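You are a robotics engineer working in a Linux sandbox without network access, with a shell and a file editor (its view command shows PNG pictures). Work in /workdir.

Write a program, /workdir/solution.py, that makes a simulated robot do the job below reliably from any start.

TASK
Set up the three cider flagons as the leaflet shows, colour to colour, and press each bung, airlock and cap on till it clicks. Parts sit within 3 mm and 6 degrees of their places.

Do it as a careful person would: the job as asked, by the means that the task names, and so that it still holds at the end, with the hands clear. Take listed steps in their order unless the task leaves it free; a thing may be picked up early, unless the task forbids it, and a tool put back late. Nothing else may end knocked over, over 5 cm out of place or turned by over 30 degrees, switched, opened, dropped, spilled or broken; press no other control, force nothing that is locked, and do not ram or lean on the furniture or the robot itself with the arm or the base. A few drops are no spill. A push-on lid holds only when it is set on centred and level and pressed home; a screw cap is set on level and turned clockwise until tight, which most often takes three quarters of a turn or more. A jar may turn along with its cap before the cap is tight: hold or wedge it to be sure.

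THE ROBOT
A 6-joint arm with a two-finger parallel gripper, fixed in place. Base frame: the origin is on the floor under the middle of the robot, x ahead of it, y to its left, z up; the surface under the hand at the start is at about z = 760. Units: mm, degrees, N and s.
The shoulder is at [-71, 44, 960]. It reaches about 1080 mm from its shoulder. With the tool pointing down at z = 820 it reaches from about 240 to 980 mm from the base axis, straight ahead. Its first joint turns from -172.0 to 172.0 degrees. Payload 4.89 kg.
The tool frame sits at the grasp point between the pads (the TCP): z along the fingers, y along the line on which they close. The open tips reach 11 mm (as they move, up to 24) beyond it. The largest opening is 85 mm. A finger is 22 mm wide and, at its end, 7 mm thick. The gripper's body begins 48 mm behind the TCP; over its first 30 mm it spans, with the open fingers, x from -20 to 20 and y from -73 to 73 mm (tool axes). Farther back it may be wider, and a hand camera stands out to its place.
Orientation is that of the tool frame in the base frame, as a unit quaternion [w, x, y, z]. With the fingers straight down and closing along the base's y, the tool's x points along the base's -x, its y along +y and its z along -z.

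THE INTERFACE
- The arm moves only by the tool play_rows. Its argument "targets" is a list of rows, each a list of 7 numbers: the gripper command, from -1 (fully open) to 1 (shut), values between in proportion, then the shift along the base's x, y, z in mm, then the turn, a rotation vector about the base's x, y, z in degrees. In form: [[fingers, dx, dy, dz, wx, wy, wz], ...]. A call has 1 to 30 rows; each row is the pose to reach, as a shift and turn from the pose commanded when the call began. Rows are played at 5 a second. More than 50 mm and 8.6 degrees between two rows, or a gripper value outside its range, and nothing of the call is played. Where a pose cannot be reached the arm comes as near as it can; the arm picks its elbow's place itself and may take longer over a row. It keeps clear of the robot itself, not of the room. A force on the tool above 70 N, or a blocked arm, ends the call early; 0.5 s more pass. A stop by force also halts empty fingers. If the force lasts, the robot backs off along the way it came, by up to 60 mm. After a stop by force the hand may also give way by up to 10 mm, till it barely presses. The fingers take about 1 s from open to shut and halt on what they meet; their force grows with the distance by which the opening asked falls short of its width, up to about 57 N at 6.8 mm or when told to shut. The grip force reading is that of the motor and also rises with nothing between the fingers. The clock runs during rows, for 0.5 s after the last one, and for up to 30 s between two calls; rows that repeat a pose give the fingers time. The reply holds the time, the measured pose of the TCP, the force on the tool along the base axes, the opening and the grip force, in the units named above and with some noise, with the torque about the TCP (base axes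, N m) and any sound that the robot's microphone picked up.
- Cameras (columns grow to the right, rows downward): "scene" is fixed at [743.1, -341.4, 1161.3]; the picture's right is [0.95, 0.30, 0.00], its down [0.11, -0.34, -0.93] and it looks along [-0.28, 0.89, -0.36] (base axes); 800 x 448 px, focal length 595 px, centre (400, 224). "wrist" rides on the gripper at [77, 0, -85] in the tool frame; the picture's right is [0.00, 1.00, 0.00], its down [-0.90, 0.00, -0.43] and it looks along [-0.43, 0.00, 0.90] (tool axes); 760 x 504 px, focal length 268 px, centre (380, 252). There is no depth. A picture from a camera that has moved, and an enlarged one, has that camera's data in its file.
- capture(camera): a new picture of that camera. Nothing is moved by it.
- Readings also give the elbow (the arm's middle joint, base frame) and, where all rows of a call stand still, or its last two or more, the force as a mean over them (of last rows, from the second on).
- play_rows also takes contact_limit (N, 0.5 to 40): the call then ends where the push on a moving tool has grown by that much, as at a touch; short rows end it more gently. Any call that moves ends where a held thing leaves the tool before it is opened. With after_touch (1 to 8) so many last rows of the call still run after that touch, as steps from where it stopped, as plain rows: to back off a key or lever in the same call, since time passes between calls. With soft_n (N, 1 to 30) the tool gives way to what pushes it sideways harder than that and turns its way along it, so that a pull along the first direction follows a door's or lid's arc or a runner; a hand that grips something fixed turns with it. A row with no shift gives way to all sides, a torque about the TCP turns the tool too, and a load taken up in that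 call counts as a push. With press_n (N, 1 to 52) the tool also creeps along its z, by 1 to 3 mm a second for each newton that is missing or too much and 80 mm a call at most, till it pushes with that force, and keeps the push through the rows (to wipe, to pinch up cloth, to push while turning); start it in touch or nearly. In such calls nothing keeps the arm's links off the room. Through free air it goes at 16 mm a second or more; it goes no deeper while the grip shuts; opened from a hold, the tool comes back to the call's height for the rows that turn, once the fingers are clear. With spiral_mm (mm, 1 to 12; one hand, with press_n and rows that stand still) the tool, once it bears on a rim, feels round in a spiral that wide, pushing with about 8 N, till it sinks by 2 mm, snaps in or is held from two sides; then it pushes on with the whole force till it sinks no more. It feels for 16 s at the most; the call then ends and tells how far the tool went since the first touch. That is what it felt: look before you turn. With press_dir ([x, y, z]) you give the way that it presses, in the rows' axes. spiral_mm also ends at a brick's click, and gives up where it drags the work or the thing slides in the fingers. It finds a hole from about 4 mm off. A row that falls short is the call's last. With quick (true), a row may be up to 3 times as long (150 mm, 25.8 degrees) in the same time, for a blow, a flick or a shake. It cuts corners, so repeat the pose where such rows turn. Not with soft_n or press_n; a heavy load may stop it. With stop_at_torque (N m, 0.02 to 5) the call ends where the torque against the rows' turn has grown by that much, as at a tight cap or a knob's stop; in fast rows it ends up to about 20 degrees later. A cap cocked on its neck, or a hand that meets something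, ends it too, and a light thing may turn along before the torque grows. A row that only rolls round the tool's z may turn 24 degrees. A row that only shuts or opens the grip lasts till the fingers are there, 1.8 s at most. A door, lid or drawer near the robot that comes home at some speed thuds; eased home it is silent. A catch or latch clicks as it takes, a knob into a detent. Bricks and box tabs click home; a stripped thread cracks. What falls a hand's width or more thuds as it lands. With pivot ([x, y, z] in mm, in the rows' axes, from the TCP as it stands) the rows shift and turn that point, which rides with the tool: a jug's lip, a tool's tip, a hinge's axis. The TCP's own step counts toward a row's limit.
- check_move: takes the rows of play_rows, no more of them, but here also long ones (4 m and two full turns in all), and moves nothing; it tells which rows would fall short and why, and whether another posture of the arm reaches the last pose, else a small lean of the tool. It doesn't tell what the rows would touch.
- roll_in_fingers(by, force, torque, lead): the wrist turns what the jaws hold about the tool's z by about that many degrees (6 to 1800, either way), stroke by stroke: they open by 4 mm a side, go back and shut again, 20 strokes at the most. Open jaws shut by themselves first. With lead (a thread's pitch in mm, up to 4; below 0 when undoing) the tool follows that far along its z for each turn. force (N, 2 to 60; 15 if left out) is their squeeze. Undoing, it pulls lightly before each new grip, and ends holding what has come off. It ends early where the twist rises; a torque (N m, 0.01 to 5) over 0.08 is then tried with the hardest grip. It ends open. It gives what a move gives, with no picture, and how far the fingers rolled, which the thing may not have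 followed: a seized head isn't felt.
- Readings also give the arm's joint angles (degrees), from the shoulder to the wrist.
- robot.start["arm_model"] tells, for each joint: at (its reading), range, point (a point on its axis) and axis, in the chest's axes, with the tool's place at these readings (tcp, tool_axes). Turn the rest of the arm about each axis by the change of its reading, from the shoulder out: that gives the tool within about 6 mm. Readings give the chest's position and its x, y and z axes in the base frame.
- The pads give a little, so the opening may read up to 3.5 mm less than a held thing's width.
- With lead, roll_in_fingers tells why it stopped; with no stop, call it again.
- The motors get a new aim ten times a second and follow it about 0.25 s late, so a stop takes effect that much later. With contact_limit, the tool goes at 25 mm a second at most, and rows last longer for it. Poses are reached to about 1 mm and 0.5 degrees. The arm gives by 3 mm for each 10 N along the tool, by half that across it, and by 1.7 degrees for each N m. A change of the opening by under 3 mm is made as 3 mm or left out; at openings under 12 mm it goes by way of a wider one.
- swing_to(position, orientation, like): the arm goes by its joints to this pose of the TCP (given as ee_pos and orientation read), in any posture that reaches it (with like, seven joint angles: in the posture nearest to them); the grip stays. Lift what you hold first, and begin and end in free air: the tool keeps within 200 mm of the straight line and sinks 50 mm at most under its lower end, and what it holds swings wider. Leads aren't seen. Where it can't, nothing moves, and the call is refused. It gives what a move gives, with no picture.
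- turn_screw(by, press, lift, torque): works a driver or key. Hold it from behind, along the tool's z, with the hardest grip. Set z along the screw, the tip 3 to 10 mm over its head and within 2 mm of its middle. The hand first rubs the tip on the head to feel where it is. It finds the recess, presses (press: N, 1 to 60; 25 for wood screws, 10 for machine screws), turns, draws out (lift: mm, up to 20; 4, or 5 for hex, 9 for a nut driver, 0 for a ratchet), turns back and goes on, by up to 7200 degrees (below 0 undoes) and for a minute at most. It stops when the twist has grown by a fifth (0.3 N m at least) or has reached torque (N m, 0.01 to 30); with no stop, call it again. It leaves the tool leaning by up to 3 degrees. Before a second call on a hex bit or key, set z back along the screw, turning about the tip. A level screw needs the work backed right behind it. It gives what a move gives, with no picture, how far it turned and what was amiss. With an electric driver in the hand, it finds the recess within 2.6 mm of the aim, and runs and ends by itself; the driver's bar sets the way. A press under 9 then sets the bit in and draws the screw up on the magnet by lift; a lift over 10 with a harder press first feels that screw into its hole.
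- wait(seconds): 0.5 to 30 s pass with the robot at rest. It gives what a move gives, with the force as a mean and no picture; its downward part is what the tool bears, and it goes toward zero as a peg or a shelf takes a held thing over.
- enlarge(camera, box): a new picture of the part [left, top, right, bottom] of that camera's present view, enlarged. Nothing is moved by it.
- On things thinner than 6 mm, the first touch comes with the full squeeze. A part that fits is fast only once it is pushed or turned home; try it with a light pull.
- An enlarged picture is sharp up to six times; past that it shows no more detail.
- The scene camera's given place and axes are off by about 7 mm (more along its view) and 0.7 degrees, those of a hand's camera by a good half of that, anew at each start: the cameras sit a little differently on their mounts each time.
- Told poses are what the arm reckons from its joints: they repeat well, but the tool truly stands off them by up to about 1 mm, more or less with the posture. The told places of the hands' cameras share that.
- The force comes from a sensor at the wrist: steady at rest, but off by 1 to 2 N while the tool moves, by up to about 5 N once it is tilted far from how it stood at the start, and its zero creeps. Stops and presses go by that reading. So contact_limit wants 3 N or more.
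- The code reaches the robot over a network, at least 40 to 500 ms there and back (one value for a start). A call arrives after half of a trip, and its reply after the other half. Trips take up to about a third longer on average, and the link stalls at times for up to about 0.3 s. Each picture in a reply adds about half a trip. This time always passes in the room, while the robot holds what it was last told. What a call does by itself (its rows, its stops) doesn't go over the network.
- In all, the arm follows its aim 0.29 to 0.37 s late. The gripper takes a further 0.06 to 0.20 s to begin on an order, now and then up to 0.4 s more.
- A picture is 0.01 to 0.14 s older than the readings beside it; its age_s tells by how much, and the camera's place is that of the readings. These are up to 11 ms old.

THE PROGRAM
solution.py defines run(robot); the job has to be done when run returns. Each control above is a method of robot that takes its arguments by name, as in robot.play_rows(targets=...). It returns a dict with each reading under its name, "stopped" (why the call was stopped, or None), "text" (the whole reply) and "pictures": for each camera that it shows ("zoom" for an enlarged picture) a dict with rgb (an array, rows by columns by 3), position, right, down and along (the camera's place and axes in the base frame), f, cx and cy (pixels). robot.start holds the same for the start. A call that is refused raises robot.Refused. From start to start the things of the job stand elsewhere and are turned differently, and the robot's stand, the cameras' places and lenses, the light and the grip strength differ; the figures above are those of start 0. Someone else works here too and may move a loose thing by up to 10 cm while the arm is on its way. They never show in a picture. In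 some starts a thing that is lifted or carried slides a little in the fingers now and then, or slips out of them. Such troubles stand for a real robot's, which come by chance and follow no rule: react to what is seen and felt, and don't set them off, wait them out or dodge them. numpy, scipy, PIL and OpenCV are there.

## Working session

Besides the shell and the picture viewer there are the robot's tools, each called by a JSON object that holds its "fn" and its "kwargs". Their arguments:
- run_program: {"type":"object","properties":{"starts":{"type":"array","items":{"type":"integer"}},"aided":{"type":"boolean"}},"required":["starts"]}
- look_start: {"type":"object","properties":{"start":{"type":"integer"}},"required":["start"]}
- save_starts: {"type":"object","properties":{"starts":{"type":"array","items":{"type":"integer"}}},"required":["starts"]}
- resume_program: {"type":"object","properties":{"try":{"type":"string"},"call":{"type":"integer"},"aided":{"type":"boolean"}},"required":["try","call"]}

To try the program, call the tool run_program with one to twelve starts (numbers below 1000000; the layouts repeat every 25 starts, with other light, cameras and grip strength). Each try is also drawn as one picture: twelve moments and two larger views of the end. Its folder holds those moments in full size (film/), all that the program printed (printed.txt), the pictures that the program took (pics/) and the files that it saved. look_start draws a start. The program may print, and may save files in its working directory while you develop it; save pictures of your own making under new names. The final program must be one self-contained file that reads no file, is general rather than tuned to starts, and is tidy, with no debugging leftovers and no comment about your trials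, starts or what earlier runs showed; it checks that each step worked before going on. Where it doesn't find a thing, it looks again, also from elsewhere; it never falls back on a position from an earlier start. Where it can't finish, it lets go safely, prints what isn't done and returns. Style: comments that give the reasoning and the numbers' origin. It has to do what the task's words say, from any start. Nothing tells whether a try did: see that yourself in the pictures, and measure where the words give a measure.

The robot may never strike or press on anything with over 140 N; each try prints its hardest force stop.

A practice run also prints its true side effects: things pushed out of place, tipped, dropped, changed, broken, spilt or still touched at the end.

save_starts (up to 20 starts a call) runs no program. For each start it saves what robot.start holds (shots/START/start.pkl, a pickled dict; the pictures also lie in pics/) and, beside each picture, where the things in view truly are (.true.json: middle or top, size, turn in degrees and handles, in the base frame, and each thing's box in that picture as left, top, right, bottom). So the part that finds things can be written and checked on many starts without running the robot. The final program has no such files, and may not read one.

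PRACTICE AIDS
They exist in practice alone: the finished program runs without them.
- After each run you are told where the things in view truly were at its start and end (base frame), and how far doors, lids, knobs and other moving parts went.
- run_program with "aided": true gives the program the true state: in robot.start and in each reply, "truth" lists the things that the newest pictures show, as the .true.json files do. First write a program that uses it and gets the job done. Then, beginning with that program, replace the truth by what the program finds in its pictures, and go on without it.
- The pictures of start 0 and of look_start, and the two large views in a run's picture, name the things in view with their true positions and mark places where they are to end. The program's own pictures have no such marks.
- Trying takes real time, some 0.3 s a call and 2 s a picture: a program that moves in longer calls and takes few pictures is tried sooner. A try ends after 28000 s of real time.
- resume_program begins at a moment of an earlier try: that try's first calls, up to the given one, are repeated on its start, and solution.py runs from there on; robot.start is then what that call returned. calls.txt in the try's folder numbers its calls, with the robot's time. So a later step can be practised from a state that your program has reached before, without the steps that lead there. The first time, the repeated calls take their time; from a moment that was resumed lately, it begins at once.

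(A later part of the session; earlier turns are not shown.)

```bash
cd /workdir; cat src/e_plan.py
```

```text
# ------------------------------------------------------------------------------------------
# Keeping clear. The room is a relief: the height of whatever is highest over each spot.
# The hand and the arm stay above it, so straight up is always a safe way out.
# ------------------------------------------------------------------------------------------

# Margins (mm) for the fingertips, the rest of the hand and the arm, from tight to roomy, and
# what each grade costs in the choice of a grasp.
GRADES = (((1, 2, 10), 14.0), ((1, 5, 10), 8.0), ((2, 10, 18), 3.0), ((5, 10, 18), 0.8), ((10, 18, 28), 0.0))
MARGINS = (0, 1, 2, 5, 10, 18, 28)


class Relief:
    def __init__(self, plan, heights):
        self.plan, self.grown = plan, {0: heights}

    def depth(self, points, margin):
        """How deep each point lies under the relief, once that is widened by the margin."""
        for less, more in zip(MARGINS, MARGINS[1:MARGINS.index(margin) + 1]):
            if more not in self.grown:
                disc = np.hypot(*np.mgrid[less - more:more - less + 1, less - more:more - less + 1])
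                self.grown[more] = cv2.dilate(self.grown[less], np.uint8(disc < more - less + 0.3))
        cells = np.clip(self.plan.cells(points) + 0.5, 0, self.plan.count - 1).astype(int)
        return self.grown[margin][cells[..., 1], cells[..., 0]] - points[..., 2]


class Table:
    """The table's level, the mat on it, and the clutter: all that is not modelled as a thing."""

    def __init__(self, tray):
        self.tray = tray
        self.fine, self.coarse = Plan(tray.pose[0], 560, 1), Plan(tray.pose[0], 560, 4)
        self.on_mat = np.zeros((self.coarse.count,) * 2, bool)
        self.clutter = 300.0                           # till it has been seen: higher than the leaflet
        self.stamps = {}

    @property
    def level(self):
        return self.tray.pose[0][2]

    def learn_mat(self, views):
        self.on_mat |= mat_outline(self.coarse.paint(views, "mat", self.level) > 0.5)

    def learn_clutter(self, views, things):
        """On the mat, clutter reaches up to where some view first sees past it. Beside the mat
        nothing is known, so the relief rises there to the height of fruit and tumblers."""
        plan = self.coarse
        empty = [view.map("clear") * ((view.map("mat") > 0.4) | silhouettes(view, things, 3))
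                 for view in views]
        solid, height = self.on_mat.copy(), np.zeros(self.on_mat.shape, np.float32)
        for z in range(2, 280, 12):
            points = plan.points(self.level + z)[solid]
            solid[solid] = np.max([view.sample(mask, view.project(points)[0])
                                   for view, mask in zip(views, empty)], axis=0) < 0.5
            # What is under 20 mm across is a shadow or an outline.
            solid = ndimage.binary_opening(solid, np.ones((5, 5)))
            height[solid] = z + 12
        outside = plan.cell * ndimage.distance_transform_edt(~self.on_mat)
        height = np.where(self.on_mat, height, np.minimum(25 + 0.8 * outside, 150)).astype(np.float32)
        cells = np.rint(plan.cells(self.fine.points(0.0))).astype(int)
        self.clutter = height[cells[..., 1], cells[..., 0]]

    def _stamp(self, thing):
        """The window of the fine grid that a thing covers, and its top's height in there."""
        key = thing.size, thing.pose[0].tobytes(), thing.pose[1].tobytes()
        if key not in self.stamps:
            corners = self.fine.cells(thing.corners)
            low, high = (np.clip(end, 0, self.fine.count - 1).astype(int)
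                         for end in (corners.min(axis=0), corners.max(axis=0) + 2))
            window = np.s_[low[1]:high[1], low[0]:high[0]]
            above = thing.local(self.fine.place(*np.mgrid[window], 2000.0))
            down = -UP[None] @ thing.pose[1]
            top = 2000.0 - np.min([piece.entry(above.reshape(-1, 3), down) for piece in thing.pieces],
                                  axis=0).reshape(above.shape[:2])
            if thing.kind == "tray":
                across = np.min([np.hypot(above[..., 0] - x, above[..., 1])
                                 for x in WELL_PITCH * np.arange(-1, 2)], axis=0)
                top[across < WELL_RADIUS] = self.level + WELL_FLOOR
            self.stamps[key] = window, top
        return self.stamps[key]

    def relief(self, things, clutter=True):
        heights = np.full((self.fine.count,) * 2, self.level + self.clutter * clutter, np.float32)
        for thing in things:
            window, top = self._stamp(thing)
            heights[window] = np.maximum(heights[window], top)
        return Relief(self.fine, heights)


@cache
def hand_skin(gap):
    """Points on the fingertips, and more thinly on the rest of the hand."""
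    pieces = hand_shape(gap)
    tips = [pieces[i] for i in (0, 1, 4, 5)]
    return (np.vstack([piece.skin(5.0) for piece in tips]),
            np.vstack([piece.skin(16.0) for piece in pieces if piece not in tips]))


# The lower half of a ball, as directions from its middle.
UNDERSIDE = np.array([-UP] + [heading(a) * np.cos(dip) - UP * np.sin(dip)
                              for a in range(0, 360, 45) for dip in (0.1, 0.8)])


def arm_skin(kinematics, joints):
    centres, radii = kinematics.balls(joints)
    # The four balls at the shoulder stay within the robot's own stand.
    return (centres[4:, None] + radii[4:, None, None] * UNDERSIDE).reshape(-1, 3)


def placed(pose, points):
    return pose[0] + points @ pose[1].T


def backed_off(pose, distance):
    return shifted(pose, -distance * pose[1][:, 2])


def tightness(kinematics, relief, stops, worst=np.inf):
    """What it costs to put the hand at these (pose, gap) stops: inf if it touches or can't reach,
    or if the cost would be above `worst`."""
    tips = np.vstack([placed(pose, hand_skin(gap)[0]) for pose, gap in stops])
    # Downward the fingertips need just 2 mm, for they have to reach round flat things.
    grades = list(takewhile(lambda grade: relief.depth(tips, grade[0][0]).max() < 0.2 - min(grade[0][0], 2),
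                            [grade for grade in GRADES if grade[1] <= worst]))
    joints = [kinematics.joints(pose) for pose, _ in (stops[0], stops[-1]) if grades]
    if not grades or any(q is None for q in joints):
        return np.inf
    hand = np.vstack([placed(pose, hand_skin(gap)[1]) for pose, gap in stops])
    arm = np.vstack([arm_skin(kinematics, q) for q in joints])
    # The last 15 degrees before a joint's limit leave little room for corrections.
    spare = np.minimum(joints - kinematics.limits[:, 0], kinematics.limits[:, 1] - joints).min()
    for margins, cost in reversed(grades):
        if all(relief.depth(points, margin).max() < -margin
               for points, margin in zip((hand, arm), margins[1:])):
            return cost + 3.0 * ramp(spare, 15.0, 0.0)
    return np.inf


def path_through(kinematics, relief, stations, gap, load, margins):
    """Poses through the stations: straight up as far as needed, across with all joints turning
    evenly, and straight down. None where that is out of reach."""
    corners = [kinematics.joints(pose, slack=10) for pose in stations]
    if any(q is None for q in corners):
        return None
    joints = []
    for (start, goal), (first, last) in zip(pairwise(stations), pairwise(corners)):
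        count = int(max(np.abs(last - first).max() / 5, np.linalg.norm(goal[0] - start[0]) / 25)) + 1
        joints += list(np.linspace(first, last, count + 1))
    poses = [stations[0]] + [kinematics.pose(q) for q in joints[1:-1]] + [stations[-1]]
    (tips, hand), (near, far) = hand_skin(gap), margins
    skins = [(tips, near), (hand, far)]
    if load:
        skins.append((load.corners, near))
    if load and load.kind == "flagon":                 # it is full: keep it upright all the way
        poses[1:-1] = [(point, shortest_turn(axes @ load.axis, UP) @ axes) for point, axes in poses[1:-1]]
    for _ in range(3):                                 # lifting moves the arm's links, so check again
        lack = np.array([max(relief.depth(arm_skin(kinematics, q), far).max(),
                             *(relief.depth(placed(pose, points), margin).max() for points, margin in skins))
                         for pose, q in zip(poses, joints)]) + near
        heights = ndimage.maximum_filter1d([point[2] for point, _ in poses] + np.maximum(lack, 0), 3)
        # One rise and one descent, without bobbing in between.
        heights = np.minimum(np.maximum.accumulate(heights), np.maximum.accumulate(heights[::-1])[::-1])
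        poses = [(np.array([*point[:2], z]), axes) for (point, axes), z in zip(poses, heights)]
        joints = [kinematics.joints(pose, slack=8) for pose in poses]
        if any(q is None for q in joints):
            return None
        if lack.max() < 1:
            break
    # The arm lags by two rows; standing that long at the corners keeps it from cutting them.
    return poses[:1] * 2 + poses + poses[-1:] * 2 + stations[-1:]


def route(kinematics, relief, start, goal, gap, load=None):
    """A clear way from start to goal, or None. `load` is the thing carried, with its pose in the
    tool's axes; it is taken round tall things rather than over them."""
    def rise(poses):
        return max(point[2] for point, _ in poses) - max(start[0][2], goal[0][2])

    def effort(poses):
        return sum(np.linalg.norm(b[0] - a[0]) for a, b in pairwise(poses)) + 3 * rise(poses)

    first, last = kinematics.joints(start, slack=10), kinematics.joints(goal, slack=2)
    if first is None or last is None:
        return None
    for margins in ((18, 28), (10, 18), (5, 10)):      # for the fingertips, and for all behind them
        ways = [path_through(kinematics, relief, [start, goal], gap, load, margins)]
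        if not ways[0] or (load and rise(ways[0]) > 60):
            for share, side, far in product((0.2, 0.5, 0.8), range(0, 360, 45), (130, 260)):
                bend = shifted(kinematics.pose(first + share * (last - first)), far * heading(side))
                ways.append(path_through(kinematics, relief, [start, bend, goal], gap, load, margins))
        if any(ways):
            return min(filter(None, ways), key=effort)
    return None


# ------------------------------------------------------------------------------------------
# Grasps
# ------------------------------------------------------------------------------------------

SPARES = ((9, 0.0), (5, 0.7), (3, 2.0))     # room between each open pad and the part, and its cost
BACK_OFF = 40.0                             # the straight approach, longer than any part is gripped
# From so high a held part shows clear of its seat; the full flagon just has to clear the tray.
HOVER = {"flagon": 40.0, "bung": 75.0, "airlock": 75.0, "cap": 75.0}
SPINS = {spin: turn(UP * spin) for spin in range(0, 360, 15)}


class Grasp:
    """The tool's pose in a part's axes. Turned about the part's axis it is just as good."""

    def __init__(self, pose, width, cost):
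        self.width, self.cost, self.slant = width, cost, angle_between(pose[1][:, 2], -UP)
        self.poses = [(spin @ pose[0], spin @ pose[1]) for spin in SPINS.values()]


@cache
def grasps(kind):
    """Grasps across the part's axis at every slant, the better the more of it the pads cover."""
    low, high, width, spots = GRIPPED[kind]
    along, tip, found = np.outer(np.arange(low + 0.5, high), UP), tip_reach(width), []
    for slant in range(-60, 61, 15) if kind == "flagon" else range(-165, 181, 15):
        axes = tool_down(0, slant)
        for spot, depth, aside in product(spots, (3.5, 5, 8, 12), (-6, 0, 6)):
            point = UP * spot + axes @ [aside, 0, depth - tip]
            x, _, z = ((along - point) @ axes).T
            # The pad is 22 mm wide; its outer 2 mm and its last millimetre don't count.
            covered = np.sum((np.abs(x) < 9) & (z < tip - 1) & (z > tip - 35))
            corners = point + np.array([(11, 0, tip), (-11, 0, tip)]) @ axes.T
            if covered >= 8 and (kind != "flagon" or corners[:, 2].min() > low):
                cost = 0.4 * max(0, min(18, high - low) - covered) + 0.15 * abs(aside)
                # With the camera on the side of its lower end, that end can be seen going in.
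                found.append(Grasp((point, axes), width, cost + 0.1 * (12 - depth) + 1.0 * (slant > 20)))
    if kind == "airlock":
        # Where its sides can't be got at, an airlock is taken end to end. Pads that go 13 mm past its
        # axis bear well on the cup's rim below as well as above; with 7 mm their corners just do.
        for side, (depth, cost) in product((-1, 1), ((13, 6.0), (10, 7.0), (7, 9.0))):
            axes = turn([90 * side, 0, 0]) @ tool_down(0)
            found.append(Grasp((UP * 35 + axes @ [0, 0, depth - tip_reach(70)], axes), 70, cost))
    return found


def lean_cost(degrees):
    """A leaning hand needs more room and sees less."""
    return 2.0 * (degrees / 45.0) ** 2


def holds(kinematics, grasp, part_pose, relief, limit, liking=None):
    """The ways to take or leave a part at a pose with this grasp that cost less than the limit:
    {spin about the part's axis: (cost, tool pose, opening)}."""
    found = {}
    for spin, tool in zip(SPINS, (compose(part_pose, pose) for pose in grasp.poses)):
        lean = np.degrees(np.arccos(np.clip(-tool[1][2, 2], -1, 1)))
        base = lean_cost(lean) + 6.0 * abs(tool[1][2, 1])     # pads that don't close level push it about
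        if lean > 110 or base > limit or relief.depth(placed(tool, hand_skin(grasp.width)[0]), 1).max() > 0:
            continue
        if kinematics.joints(shifted(tool, max(HOVER.values()) * UP)) is None:
            continue
        base += liking(tool) if liking else 0.0
        for spare, price in SPARES:
            opening, best = min(grasp.width + 2 * spare, 85), found.get(spin, (limit,))[0]
            if base + price < best:
                stops = [(tool, grasp.width)] + [(backed_off(tool, way), opening)
                                                 for way in (0, 7, 15, 25, BACK_OFF)]
                cost = base + price + tightness(kinematics, relief, stops, best - base - price)
                if cost < best:
                    found[spin] = cost, tool, opening
    return found


class Transfer(NamedTuple):
    cost: float
    width: float                 # of the part between the pads
    take: tuple                  # the tool's pose and opening at the part
    take_opening: int
    leave: tuple                 # and at the goal
    leave_opening: int


def plan_transfer(kinematics, part, goal, relief, limit=30.0, likings=(None, None)):
    """The cheapest grasp that suits both the part's pose and the goal, or None."""
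    labelled = part.kind == "flagon"
    poses = [pose if labelled else (pose[0], axes_about(pose[1][:, 2])) for pose in (part.pose, goal)]
    tilts = [angle_between(pose[1][:, 2], UP) for pose in poses]

    def least(grasp):
        """The cost that the two leans alone come to."""
        leans = [abs(grasp.slant - tilt) for tilt in tilts]
        return grasp.cost + sum(map(lean_cost, leans)) if leans[0] < 80 else np.inf

    best = None
    for grasp in sorted(grasps(part.kind), key=least):
        if least(grasp) >= limit:
            break
        takes = holds(kinematics, grasp, poses[0], relief,
                      limit - grasp.cost - lean_cost(abs(grasp.slant - tilts[1])), likings[0])
        if not takes:
            continue
        left = limit - grasp.cost - min(cost for cost, _, _ in takes.values())
        leaves = holds(kinematics, grasp, poses[1], relief, left, likings[1])
        for spin, other in product(takes, leaves):
            # A flagon set down with its label astray has to be turned afterwards.
            cost = grasp.cost + takes[spin][0] + leaves[other][0] + 8.0 * (labelled and spin != other)
            if cost < limit:
                best, limit = Transfer(cost, grasp.width, *takes[spin][1:], *leaves[other][1:]), cost
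    return best
```

```bash
cd /workdir; cat src/f_bench.py
```

```text
# ------------------------------------------------------------------------------------------
# Keeping track of the table
# ------------------------------------------------------------------------------------------

# In the tool's axes: the middle of the part of the hand's picture that the fingers leave free.
SIGHT = unit([-0.16, 0.0, 1.0])
# The tilt and height up to which a part seen from near by is taken to stand flat: three times
# what such a fit errs by, which is the more the shorter the part is.
SURELY_STANDING = {"flagon": (5, 4), "bung": (10, 4), "airlock": (0, 0), "cap": (8, 3)}


def from_about(wish):
    """A dislike for views from other sides than that heading."""
    return lambda side: abs(wrap(side - wish)) / 10


class Bench:
    """What is known of the things on the table, and the looks that keep it up to date."""

    def __init__(self, robot):
        self.robot, self.arm, self.camera = robot, Arm(robot), Camera()
        self.kinematics = self.arm.kinematics
        self.lens = View(robot.start["pictures"]["wrist"], self.camera)
        self.eye = compose(inverse(self.arm.pose), self.lens.told)
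        self.table = None
        self.fixed = []              # tray, its labels, leaflet and stand
        self.stacks = {}             # colour: the flagon in its well with all that is home on it
        self.home = set()            # (colour, kind) of the parts in the stacks
        self.loose = {}              # (colour, kind): each other part that has been found
        self.held = None             # the part in the fingers, with its pose in the tool's axes

    def things(self, *without):
        return [thing for thing in (*self.fixed, *self.stacks.values(), *self.loose.values())
                if thing not in without]

    def missing(self):
        return [key for key in product(COLOURS, KINDS) if key not in self.home and key not in self.loose]

    def seat(self, colour, kind):
        """The pose of a part that is home."""
        tray = self.table.tray
        label = next(thing for thing in self.fixed if thing.colour == colour)
        well = tray.world([WELL_PITCH * round(tray.local(label.middle)[0] / WELL_PITCH), 0, 0])
        x, y, _ = self.stacks[colour].pose[0] if colour in self.stacks else well
        return np.array([x, y, self.table.level + SEATED[kind]]), turn(UP * self.front)

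    def proud(self, part):
        """How far a part stands above its seat; inf if it isn't over it and upright."""
        x, y, z = part.pose[0] - self.seat(*part.key)[0]
        return z if np.hypot(x, y) < 3 and angle_between(part.axis, UP) < 8 else np.inf

    def go(self, *goals):
        """Goes to the first of the poses to which there is a clear way, and returns its number."""
        relief, gap = self.table.relief(self.things()), round(max(self.arm.opening, self.arm.gap))
        for number, goal in enumerate(goals):
            poses = route(self.kinematics, relief, self.arm.aim, goal, gap, self.held)
            if poses:
                self.move(poses, step=25.0 if self.held else 45.0, rest=2)
                return number
        raise Trouble("the arm finds no clear way")

    def move(self, poses, **options):
        stop = self.arm.follow(poses, **options)
        if stop:
            raise Trouble(stop)

    def look(self, about=None):
        """A picture from the hand. About a thing it is enlarged, with 25 mm of its surroundings."""
        if about is None:
            picture = self.arm.listen(self.robot.capture(camera="wrist"))["pictures"]["wrist"]
        else:
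            lens = self.lens
            lens.told = compose(self.arm.pose, self.eye)
            pixels, depth = lens.project(about.corners)
            span = np.ptp(pixels, axis=0) + 2 * 25 * lens.f / depth.mean()
            half = lens.size / 2 * np.clip(np.max(span / lens.size), 0.2, 1.0)
            middle = np.clip((pixels.min(axis=0) + pixels.max(axis=0)) / 2, half, lens.size - half)
            box = np.concatenate([middle - half, middle + half]).astype(int).tolist()
            picture = self.arm.listen(self.robot.enlarge(camera="wrist", box=box))["pictures"]["zoom"]
        view = View(picture, self.camera)
        view.hand = Thing("hand", None, compose(view.told, inverse(self.eye)),
                          hand_shape(round(min(self.arm.gap, FULL_GAP))))
        return view

    def face(self, target, slope, distance, dislike, subject=None):
        """Takes the camera to look at a point from about that slope (off the vertical) and distance,
        from the side that is least disliked and not hidden. Returns that side's heading."""
        relief, others = self.table.relief(self.things()), self.table.relief(self.things(subject))
        wishes = []
        for side, (steeper, farther) in product(range(0, 360, 15), np.ndindex(4, 3)):
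            off = np.radians(slope * (1 - 0.3 * steeper))
            way = np.sin(off) * heading(side) + np.cos(off) * UP
            hidden = subject and others.depth(target + np.outer(np.arange(20, 200, 6), way), 5).max() > 0
            wishes.append((dislike(side) + slope / 12 * steeper + 1.5 * farther + 8.0 * bool(hidden),
                           side, way, distance * (1 + 0.3 * farther)))
        gap, found = round(self.arm.opening), []
        for handicap, side, way, far in sorted(wishes, key=lambda wish: wish[0]):
            if len(found) > 3 and handicap > found[3][0]:
                break
            turns = [shortest_turn(tool_down(yaw) @ SIGHT, -way) @ tool_down(yaw) for yaw in range(0, 360, 30)]
            poses = [(target + far * way - axes @ self.eye[0], axes) for axes in turns]
            for effort, pose in sorted(zip(map(self.effort, poses), poses), key=lambda pair: pair[0]):
                # 20 mm more room below than a grasp asks for.
                stops = [(shifted(pose, -20 * UP), gap), (pose, gap)]
                if effort < np.inf and (cost := tightness(self.kinematics, relief, stops, 0.0)) < np.inf:
                    found = sorted([*found, (handicap + effort + cost, side, pose)], key=lambda f: f[0])
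                    break
        return found[self.go(*(pose for _, _, pose in found[:6]))][1]

    def effort(self, pose):
        """The quarter turns that the busiest joint makes on the way to a pose; inf if out of reach."""
        now, then = self.kinematics.joints(self.arm.aim, slack=np.inf), self.kinematics.joints(pose)
        return np.inf if then is None else 0.0 if now is None else np.abs(then - now).max() / 90

    def ring(self, middle, sides, slope, distance):
        """Views of a point from several sides, as far as these can be reached."""
        views = []
        for side in sides:
            self.face(middle, slope, distance, from_about(side))
            views.append(self.look())
        return views

    def find_furniture(self):
        """Finds the tray, the leaflet and the stand, and the parts that show at a first survey."""
        scene = View(self.robot.start["pictures"]["scene"], Camera())
        scene.camera.learn_mat([scene.rgb])
        # Nothing is known yet of what stands about the hand, so it first goes straight up.
        point, axes = self.arm.aim
        self.move([(np.array([*point[:2], max(point[2], TABLE_GUESS + 375)]), axes)], rest=2)
        for place in places_to_search(scene):
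            self.table = Table(Thing("tray", None, (np.array([*place[:2], TABLE_GUESS]), np.eye(3))))
            try:
                views = self.ring(place, [heading_of(self.kinematics.base - place)], 15, 480)
                self.camera.learn_mat([views[0].rgb])
            except Trouble:
                continue
            self.fixed = find_tray(views, place) or []
            if self.fixed:
                break
        else:
            raise Trouble("the tray is not to be seen")
        tray = self.fixed[0]
        self.table = Table(tray)
        views += self.ring(self.middle, self.front + np.arange(0, 360, 60), 30, 520)
        self.camera.learn_mat([view.rgb for view in views])
        fit(self.fixed, views, reaches=(15, 12, 8, 5, 3, 2, 2), calibrate=True)
        leaflet = find_leaflet(views, tray)
        more = [thing for thing in (leaflet, find_stand(views, tray, [leaflet] * bool(leaflet))) if thing]
        fit(more, views, self.fixed, reaches=(15, 10, 6, 4, 3))
        self.fixed += more
        self.find_missing(views)
        self.table.learn_clutter(views, self.things())
        # Near views with the hand leaning every way tell the camera's mount from the table's level.
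        views += self.ring(tray.middle, self.front + np.array([-100, -35, 35, 100]), 45, 300)
        fit(self.things(), views, reaches=(4, 3, 2, 1.5), calibrate=True)
        self.find_missing(views)

    @property
    def front(self):
        """The heading of the tray's side with the colour labels."""
        return heading_of(-self.table.tray.pose[1][:, 1])

    @property
    def middle(self):
        """The middle of the working space, which the leaflet bounds at the back."""
        return self.table.tray.world([0, -60, 0])

    def find_missing(self, views):
        self.table.learn_mat(views)
        for kinds, colour in product((KINDS[:1], KINDS[1:]), COLOURS):
            wanted = [kind for kind in kinds if (colour, kind) in self.missing()]
            found = find_parts(colour, wanted, views, self.table, self.things()) if wanted else {}
            for kind, part in found.items():
                self.loose[colour, kind] = part
                if kind == "flagon":
                    read_label(part, views, self.things(part))

    def forget_moved(self, views):
        """Forgets the parts whose places are in plain view and empty. Returns them."""
        shifts = np.array(list(product((-3, 0, 3), (-3, 0, 3), (0,))), float)
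        gone = []
        for key, part in self.loose.items():
            others = self.things(part)
            shown = sum(len(entry[1]) for view in views for entry in outline(view, part, others)
                        if entry[0] == part.colour)
            if shown >= 20 and support(part, views, others, shifts).max() < 0.2:
                gone.append(key)
        return [self.loose.pop(key) for key in gone]

    def search(self, attempt):
        """Surveys the table again: first as a whole, then its quarters from nearer by."""
        if attempt % 2 == 0:
            views = self.ring(self.middle, self.front + 20 * attempt + np.arange(30, 390, 60), 30, 520)
        else:
            views = []
            for side in self.front + 20 * attempt + np.arange(25, 385, 90):
                views += self.ring(self.middle + 230 * heading(side), side + np.array([90, 180, 270]), 30, 380)
        self.forget_moved(views)
        self.find_missing(views)
        self.table.learn_clutter(views, self.things())

    def close_views(self, thing, target, slope, dislike):
        """Goes to two near views at right angles. Returns their whole and their enlarged pictures."""
        whole, enlarged = [], []
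        for _ in range(2):
            first = self.face(target, slope, 190 + thing.size, dislike, thing)
            whole.append(self.look())
            enlarged.append(self.look(thing))

            def dislike(side, first=first):
                return 6 * abs(heading(side) @ heading(first))
        return whole, enlarged

    def inspect(self, key):
        """Looks closely at a loose part, and returns it with its exact pose."""
        colour, kind = key
        ground = self.table.relief(self.fixed, clutter=False)
        for _ in range(3):
            part = self.loose[key]
            was, others = part.middle, self.things(part)
            # On a flagon, which has its own colour, a part shows only from the side.
            slope = 55 if was[2] > self.table.level + 120 else 30
            whole, views = self.close_views(part, was, slope, lambda side: 0.0)
            part.freedom = LOOSE
            if refit(part, views, others, 8) < 0.65:   # moved, or mistaken from afar
                other = find_parts(colour, [kind], whole + views, self.table, others).get(kind)
                if other:
                    other.freedom = LOOSE
                    refit(other, whole + views, others, 5)
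                    part = max(part, other, key=lambda p: support(p, whole + views, others))
            self.loose[key] = part = right_way_up(part, views, others, ground)
            if support(part, whole + views, others)[0] < 0.3 or self.is_inside_stack(part):
                del self.loose[key]
                raise Trouble(f"the {part} is no longer where it was seen")
            gone = self.forget_moved(whole)
            if gone:
                raise Trouble(f"the {gone[0]} is no longer where it was seen")
            if np.linalg.norm(part.middle - was) < 15:                 # so it was in the enlargements
                settle(part, ground, *SURELY_STANDING[kind])
                near = [other for other in self.loose.values() if other is not part
                        and np.linalg.norm(other.middle - was) < part.size + other.size + 50]
                fit([part, *near], views + whole, self.things(part, *near), reaches=(2.5, 2, 1.5))
                if kind == "flagon":
                    self.find_label(part, views)
                return part
        raise Trouble(f"the {part} does not keep still")

    def is_inside_stack(self, part):
        """A flagon's neck can pass for a part of its colour, but lower than a part can get."""
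        if part.colour not in self.stacks:
            return False
        x, y, z = self.stacks[part.colour].local(part.middle)
        return np.hypot(x, y) < 30 and z + WELL_FLOOR < SEATED[part.kind] + LENGTH[part.kind] / 2 - 5

    def find_label(self, flagon, views):
        """Goes round a flagon till its label has been seen."""
        for _ in range(4):
            self.face(flagon.world(45 * UP), 50, 260, from_about(heading_of(flagon.pose[1][:, 0])), flagon)
            views = views + [self.look(flagon)]
            if read_label(flagon, views, self.things(flagon)) > 0.4:
                return

    def inspect_stack(self, colour):
        """Places a stack and its label exactly. Its top shows against the room only from the side."""
        stack = self.stacks[colour]
        top, others = stack.world(UP * (2 * stack.local_middle[2] - 25)), self.things(stack)
        _, views = self.close_views(stack, top, 55, from_about(self.front + 45))
        stack.freedom = np.array([2.0, 2.0, 0.0, 0.0, 0.0, 0.0])
        fit([stack], views, others, reaches=(4, 2.5, 1.5))
        if support(stack, views, others)[0] < 0.3:
            del self.stacks[colour]
            self.home -= {(colour, kind) for kind in KINDS}
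            raise Trouble(f"the {stack} is not in its well")
        if read_label(stack, views, others) < 0.9:
            self.find_label(stack, views)
        return stack

    def check_grip(self):
        if self.held and not self.arm.grips:
            raise Trouble(f"the {self.held} has slipped out of the fingers")

    def look_at_held(self):
        """Measures how the part sits in the fingers, where it may have slid or swivelled."""
        self.check_grip()
        view = self.look(self.held.at(compose(self.arm.pose, self.held.pose)))
        part = self.held.at(compose(view.hand.pose, self.held.pose))
        self.held.pose = compose(inverse(view.hand.pose), fit_in_fingers(part, view, self.arm.gap, self.things()))
```

```bash
cd /workdir; cat src/g_hand.py
```

```text
# ------------------------------------------------------------------------------------------
# Handling
# ------------------------------------------------------------------------------------------

# By how much the opening asked falls short of the width. 4 to 5 mm give about 25 N, which holds
# thin plastic without harm; rubber gives way and needs 12 mm for that. The full flagon gets all.
SQUEEZE = {"flagon": 12.0, "bung": 12.0, "airlock": 5.0, "cap": 4.5}
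GIVE = 0.5               # mm by which the arm and the pads yield to each newton of push
SUNK = 3.5               # a part that has found its way in rests under 2 mm up, on a rim 8 mm or more


def is_near(a, b):
    """Whether two tool poses are so alike that the room found for one does for the other."""
    return np.linalg.norm(a[0] - b[0]) < 5 and turn_between(a, b) < 8


def resting_poses(kind, spot, lying):
    if not lying:
        return [(spot, np.eye(3))]
    return [(spot + RADIUS[kind] * UP - LENGTH[kind] / 2 * axis, axes_about(axis))
            for axis in map(heading, range(0, 360, 45))]


class Handler(Bench):
    """Taking, carrying, setting down and turning."""

    def close_on(self, part, tool, width, opening):
        """Goes the last straight stretch to a part and grips it; backs off if that fails."""
        arm = self.arm
        self.move([backed_off(tool, BACK_OFF)], rest=1)
        miss = backed_off(tool, BACK_OFF)[0] - arm.pose[0]
        stop = arm.follow([shifted(tool, miss)], step=4.0, contact_limit=5.0)
        if stop and np.linalg.norm(arm.pose[0] - tool[0]) > 2.5:
            self.release(opening)
            raise Trouble(f"the fingers met something on their way to the {part}")
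        arm.open_to(width - SQUEEZE[part.kind])
        if not arm.grips or arm.gap > width + 3:
            gap = arm.gap
            self.release(opening)
            raise Trouble(f"the fingers shut to {gap:.0f} mm on the {part}")

    def ease_off(self):
        """Takes any downward push off."""
        yielded = self.arm.pose[0][2] - self.arm.aim[0][2]
        if yielded > 1:
            self.arm.follow([shifted(self.arm.aim, yielded * UP)], step=2.0)

    def release(self, opening):
        """Opens and backs off. A held part is noted where it is left."""
        arm = self.arm
        self.ease_off()
        if self.held:
            part, self.held = self.held.at(compose(arm.pose, self.held.pose)), None
            self.loose[part.key], part.freedom = part, LOOSE
        arm.open_to(opening)
        self.move([backed_off(arm.aim, BACK_OFF)], step=10.0)

    def take(self, part, transfer):
        arm = self.arm
        arm.open_to(transfer.take_opening)
        self.go(backed_off(transfer.take, BACK_OFF))
        empty = arm.force[2]
        # A last look, for the part may have been moved while the arm was on its way.
        view, others = self.look(part), self.things(part)
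        seen = part.at(part.pose)
        seen.freedom = np.minimum(part.freedom, [2.0, 2.0, 0.5, 1.0, 1.0, 2.0])
        refit(seen, [view], others, 4)
        if support(seen, [view], others)[0] < 0.3 or np.linalg.norm(seen.middle - part.middle) > 3:
            raise Trouble(f"the {part} is no longer where it was seen")
        tool = compose(seen.pose, compose(inverse(part.pose), transfer.take))
        self.close_on(part, tool, transfer.width, transfer.take_opening)
        # The flat pads bring the part's axis midway between them, unless it is taken end to end.
        point, axes = compose(inverse(arm.pose), seen.pose)
        if abs(axes[1, 2]) < 0.5:
            squared = shortest_turn(axes[:, 2], unit(axes[:, 2] * [1, 0, 1])) @ axes
            pinch = UP * np.mean(GRIPPED[part.kind][:2])
            point, axes = (point + axes @ pinch) * [1, 0, 1] - squared @ pinch, squared
        self.held = self.loose.pop(part.key).at((point, axes))
        if not self.lift(empty, transfer.take_opening):
            if self.proud(part) < SUNK:
                arm.clicks[part.colour] = KINDS.index(part.kind)
            raise Trouble(f"the {part} holds fast")
        self.look_at_held()

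    def lift(self, empty, opening):
        """Lifts the held part clear and returns True, or leaves it where it sticks.
        `empty` is the upward force that the hand reads in free air."""
        arm = self.arm
        self.ease_off()
        self.move([shifted(arm.aim, 12 * UP)], step=4.0, rest=2)
        # A small part weighs next to nothing; one that brings 4 N along has a flagon hanging on it.
        if self.held.kind != "flagon" and empty - arm.force[2] > 4:
            self.move([shifted(arm.aim, -12 * UP)], step=4.0)
            self.release(opening)
            return False
        self.move([shifted(arm.aim, (HOVER[self.held.kind] - 12) * UP)], step=15.0, rest=2)
        return True

    def tool_for(self, goal, planned):
        """The tool's pose near the planned one that puts the held part's axis on the goal's."""
        axes = shortest_turn(planned[1] @ self.held.axis, goal[1][:, 2]) @ planned[1]
        return goal[0] - axes @ self.held.pose[0], axes

    def ways_to_leave(self, goal, like):
        """The (cost, tool pose, opening) with which the part, as it is held, can be left at the goal.
        They cost the more, the further the tool is turned from the pose `like`."""
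        width = max(round(self.arm.gap), GRIPPED[self.held.kind][2])       # rubber springs back
        ways = holds(self.kinematics, Grasp(inverse(self.held.pose), width, 0.0), goal,
                     self.table.relief(self.things()), 30.0)
        return [(cost + turn_between(tool, like) / 45, tool, opening) for cost, tool, opening in ways.values()]

    def carry(self, goal, planned, opening):
        """Takes the held part over the goal, and plans anew if it has slid in the fingers.
        Returns the tool's pose and the opening with which to leave it."""
        for _ in range(4):
            if not is_near(self.tool_for(goal, planned), planned):
                ways = self.ways_to_leave(goal, planned)
                if not ways:
                    break
                _, planned, opening = min(ways, key=itemgetter(0))
            self.go(shifted(self.tool_for(goal, planned), HOVER[self.held.kind] * UP))
            self.look_at_held()
            if is_near(self.tool_for(goal, planned), planned):
                return planned, opening
        raise Trouble(f"the {self.held} has slid too far in the fingers")

    def lower(self, tool, above, push):
        """Takes the tool to so far above a pose and lets it sink from there."""
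        over = shifted(tool, above * UP)
        self.move([shifted(tool, UP * max(above, self.arm.aim[0][2] - tool[0][2])), over], step=15.0, rest=2)
        self.arm.home_in(over)
        return self.sink(tool[0][2], push)

    def sink(self, height, push):
        """Lowers the tool till it bears with that push, to 8 mm under a height at the most.
        Returns how far above that height it has come to rest."""
        arm = self.arm
        way = arm.aim[0][2] - height + 8 + GIVE * push
        arm.follow([shifted(arm.aim, -way * UP)], step=2.0, contact_limit=push)
        self.check_grip()
        return arm.pose[0][2] - height

    def twist(self, centre, degrees):
        """Turns the hand about the vertical through a point, gently: 15 degrees a second."""
        count = int(np.ceil(abs(degrees) / 3))
        self.move([twisted(self.arm.aim, centre, degrees * (i + 1) / count) for i in range(count)])

    def free_spots(self, part):
        """Spots on the mat with room for the hand, the roomiest first."""
        plan, level = self.table.coarse, self.table.level
        stacks = [Thing("flagon", colour, self.seat(colour, "flagon"), stack_shape(4)) for colour in COLOURS]
        heights = self.table.relief(self.things(part) + stacks).grown[0][::plan.cell, ::plan.cell] - level
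        low, tall = (plan.cell * ndimage.distance_transform_edt(heights < h) for h in (3, 60))
        points = plan.points(level)
        reach = np.hypot(*(points - self.kinematics.base)[..., :2].T).T
        # Far from low things and farther from tall ones, near the tray, and well within reach.
        worth = (np.minimum(low, 80) + 0.4 * np.minimum(tall, 170)
                 - 0.05 * np.linalg.norm(points - self.middle, axis=2)
                 - 0.3 * np.maximum(np.abs(reach - 600) - 180, 0))
        worth[low < part.size + 12] = -np.inf
        while worth.max() > -np.inf:
            spot = points[np.unravel_index(np.argmax(worth), worth.shape)]
            worth[np.linalg.norm(points - spot, axis=2) < 70] = -np.inf
            yield spot

    def lay_down(self, goal, planned, opening):
        planned, opening = self.carry(goal, planned, opening)
        self.lower(self.tool_for(goal, planned), 25.0, 4.0)
        self.release(opening)

    def put_aside(self):
        """Lays the held part on a free spot, upright or on its side, as far as it rests that way."""
        kind = self.held.kind
        for spot in islice(self.free_spots(self.held), 4):
            ways = [(*way, goal) for lying in (False, True) if kind != ("flagon" if lying else "airlock")
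                    for goal in resting_poses(kind, spot, lying)
                    for way in self.ways_to_leave(goal, self.arm.aim)]
            if ways:
                _, tool, opening, goal = min(ways, key=itemgetter(0))
                return self.lay_down(goal, tool, opening)

    def put_down(self):
        """Sets the held part down just as it is held, on a free spot if the arm gets to one."""
        with suppress(Trouble):
            self.go(*((spot + 170 * UP, self.arm.aim[1]) for spot in islice(self.free_spots(self.held), 6)))
        self.sink(self.table.level, 4.0)
        self.release(self.arm.gap + 12)

    def free_hand(self):
        for way in (self.put_aside, self.put_down):
            if self.held and self.arm.grips:
                with suppress(Trouble):
                    way()
        self.held = None

    def hand_at(self, part, height, gap, aside, sweep=0.0):
        """The handiest tool pose with the fingertips at a height along a part that is on its seat, and
        with room to turn about it by `sweep` degrees. Far out the hand has to lean; then the
        tips' lower edge is at that height, and the axis passes `aside` mm from their middle."""
        point = self.seat(*part.key)[0] + height * UP
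        relief = self.table.relief(self.things(part, self.stacks[part.colour]))
        gaps = gap + 16, round(self.arm.opening)
        found = [(np.inf, None)]
        for lean, yaw in product((0, 15, -15, 30, -30), range(0, 360, 15)):
            axes = tool_down(yaw, lean)
            tool = (point + (11 - aside) * abs(axes[2, 0]) * UP
                    - axes @ [-aside * np.sign(lean), 0, tip_reach(gap)], axes)
            stops = [(shifted(twisted(tool, point, angle), above * UP), opening)
                     for angle in np.linspace(0, sweep, 7) for above, opening in zip((0, 50), gaps)]
            joints = [self.kinematics.joints(pose) for pose, _ in stops]
            # The last joint can't go all the way round.
            if all(q is not None for q in joints) and np.ptp([q[5] for q in joints]) < 180:
                cost = abs(lean) / 7.5 + self.effort(tool) / 2
                if cost < min(found, key=itemgetter(0))[0]:
                    found.append((cost + tightness(self.kinematics, relief, stops), tool))
        tool = min(found, key=itemgetter(0))[1]
        if tool is None:
            raise Trouble(f"the hand has no room at the {part}")
        return tool

    @contextmanager
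    def gripping(self, part, sweep, push=0.0):
        """Holds a part down on its seat, with room to turn it by `sweep` degrees."""
        low, _, width, _ = GRIPPED[part.kind]
        tool = self.hand_at(part, low + 2.5, width, 5, sweep)
        self.go(backed_off(tool, BACK_OFF))
        self.arm.open_to(width + 16)
        self.close_on(part, tool, width, width + 16)
        try:
            self.move([shifted(self.arm.aim, -push * GIVE * UP)], step=1.0)
            yield
        finally:
            self.release(width + 16)
```

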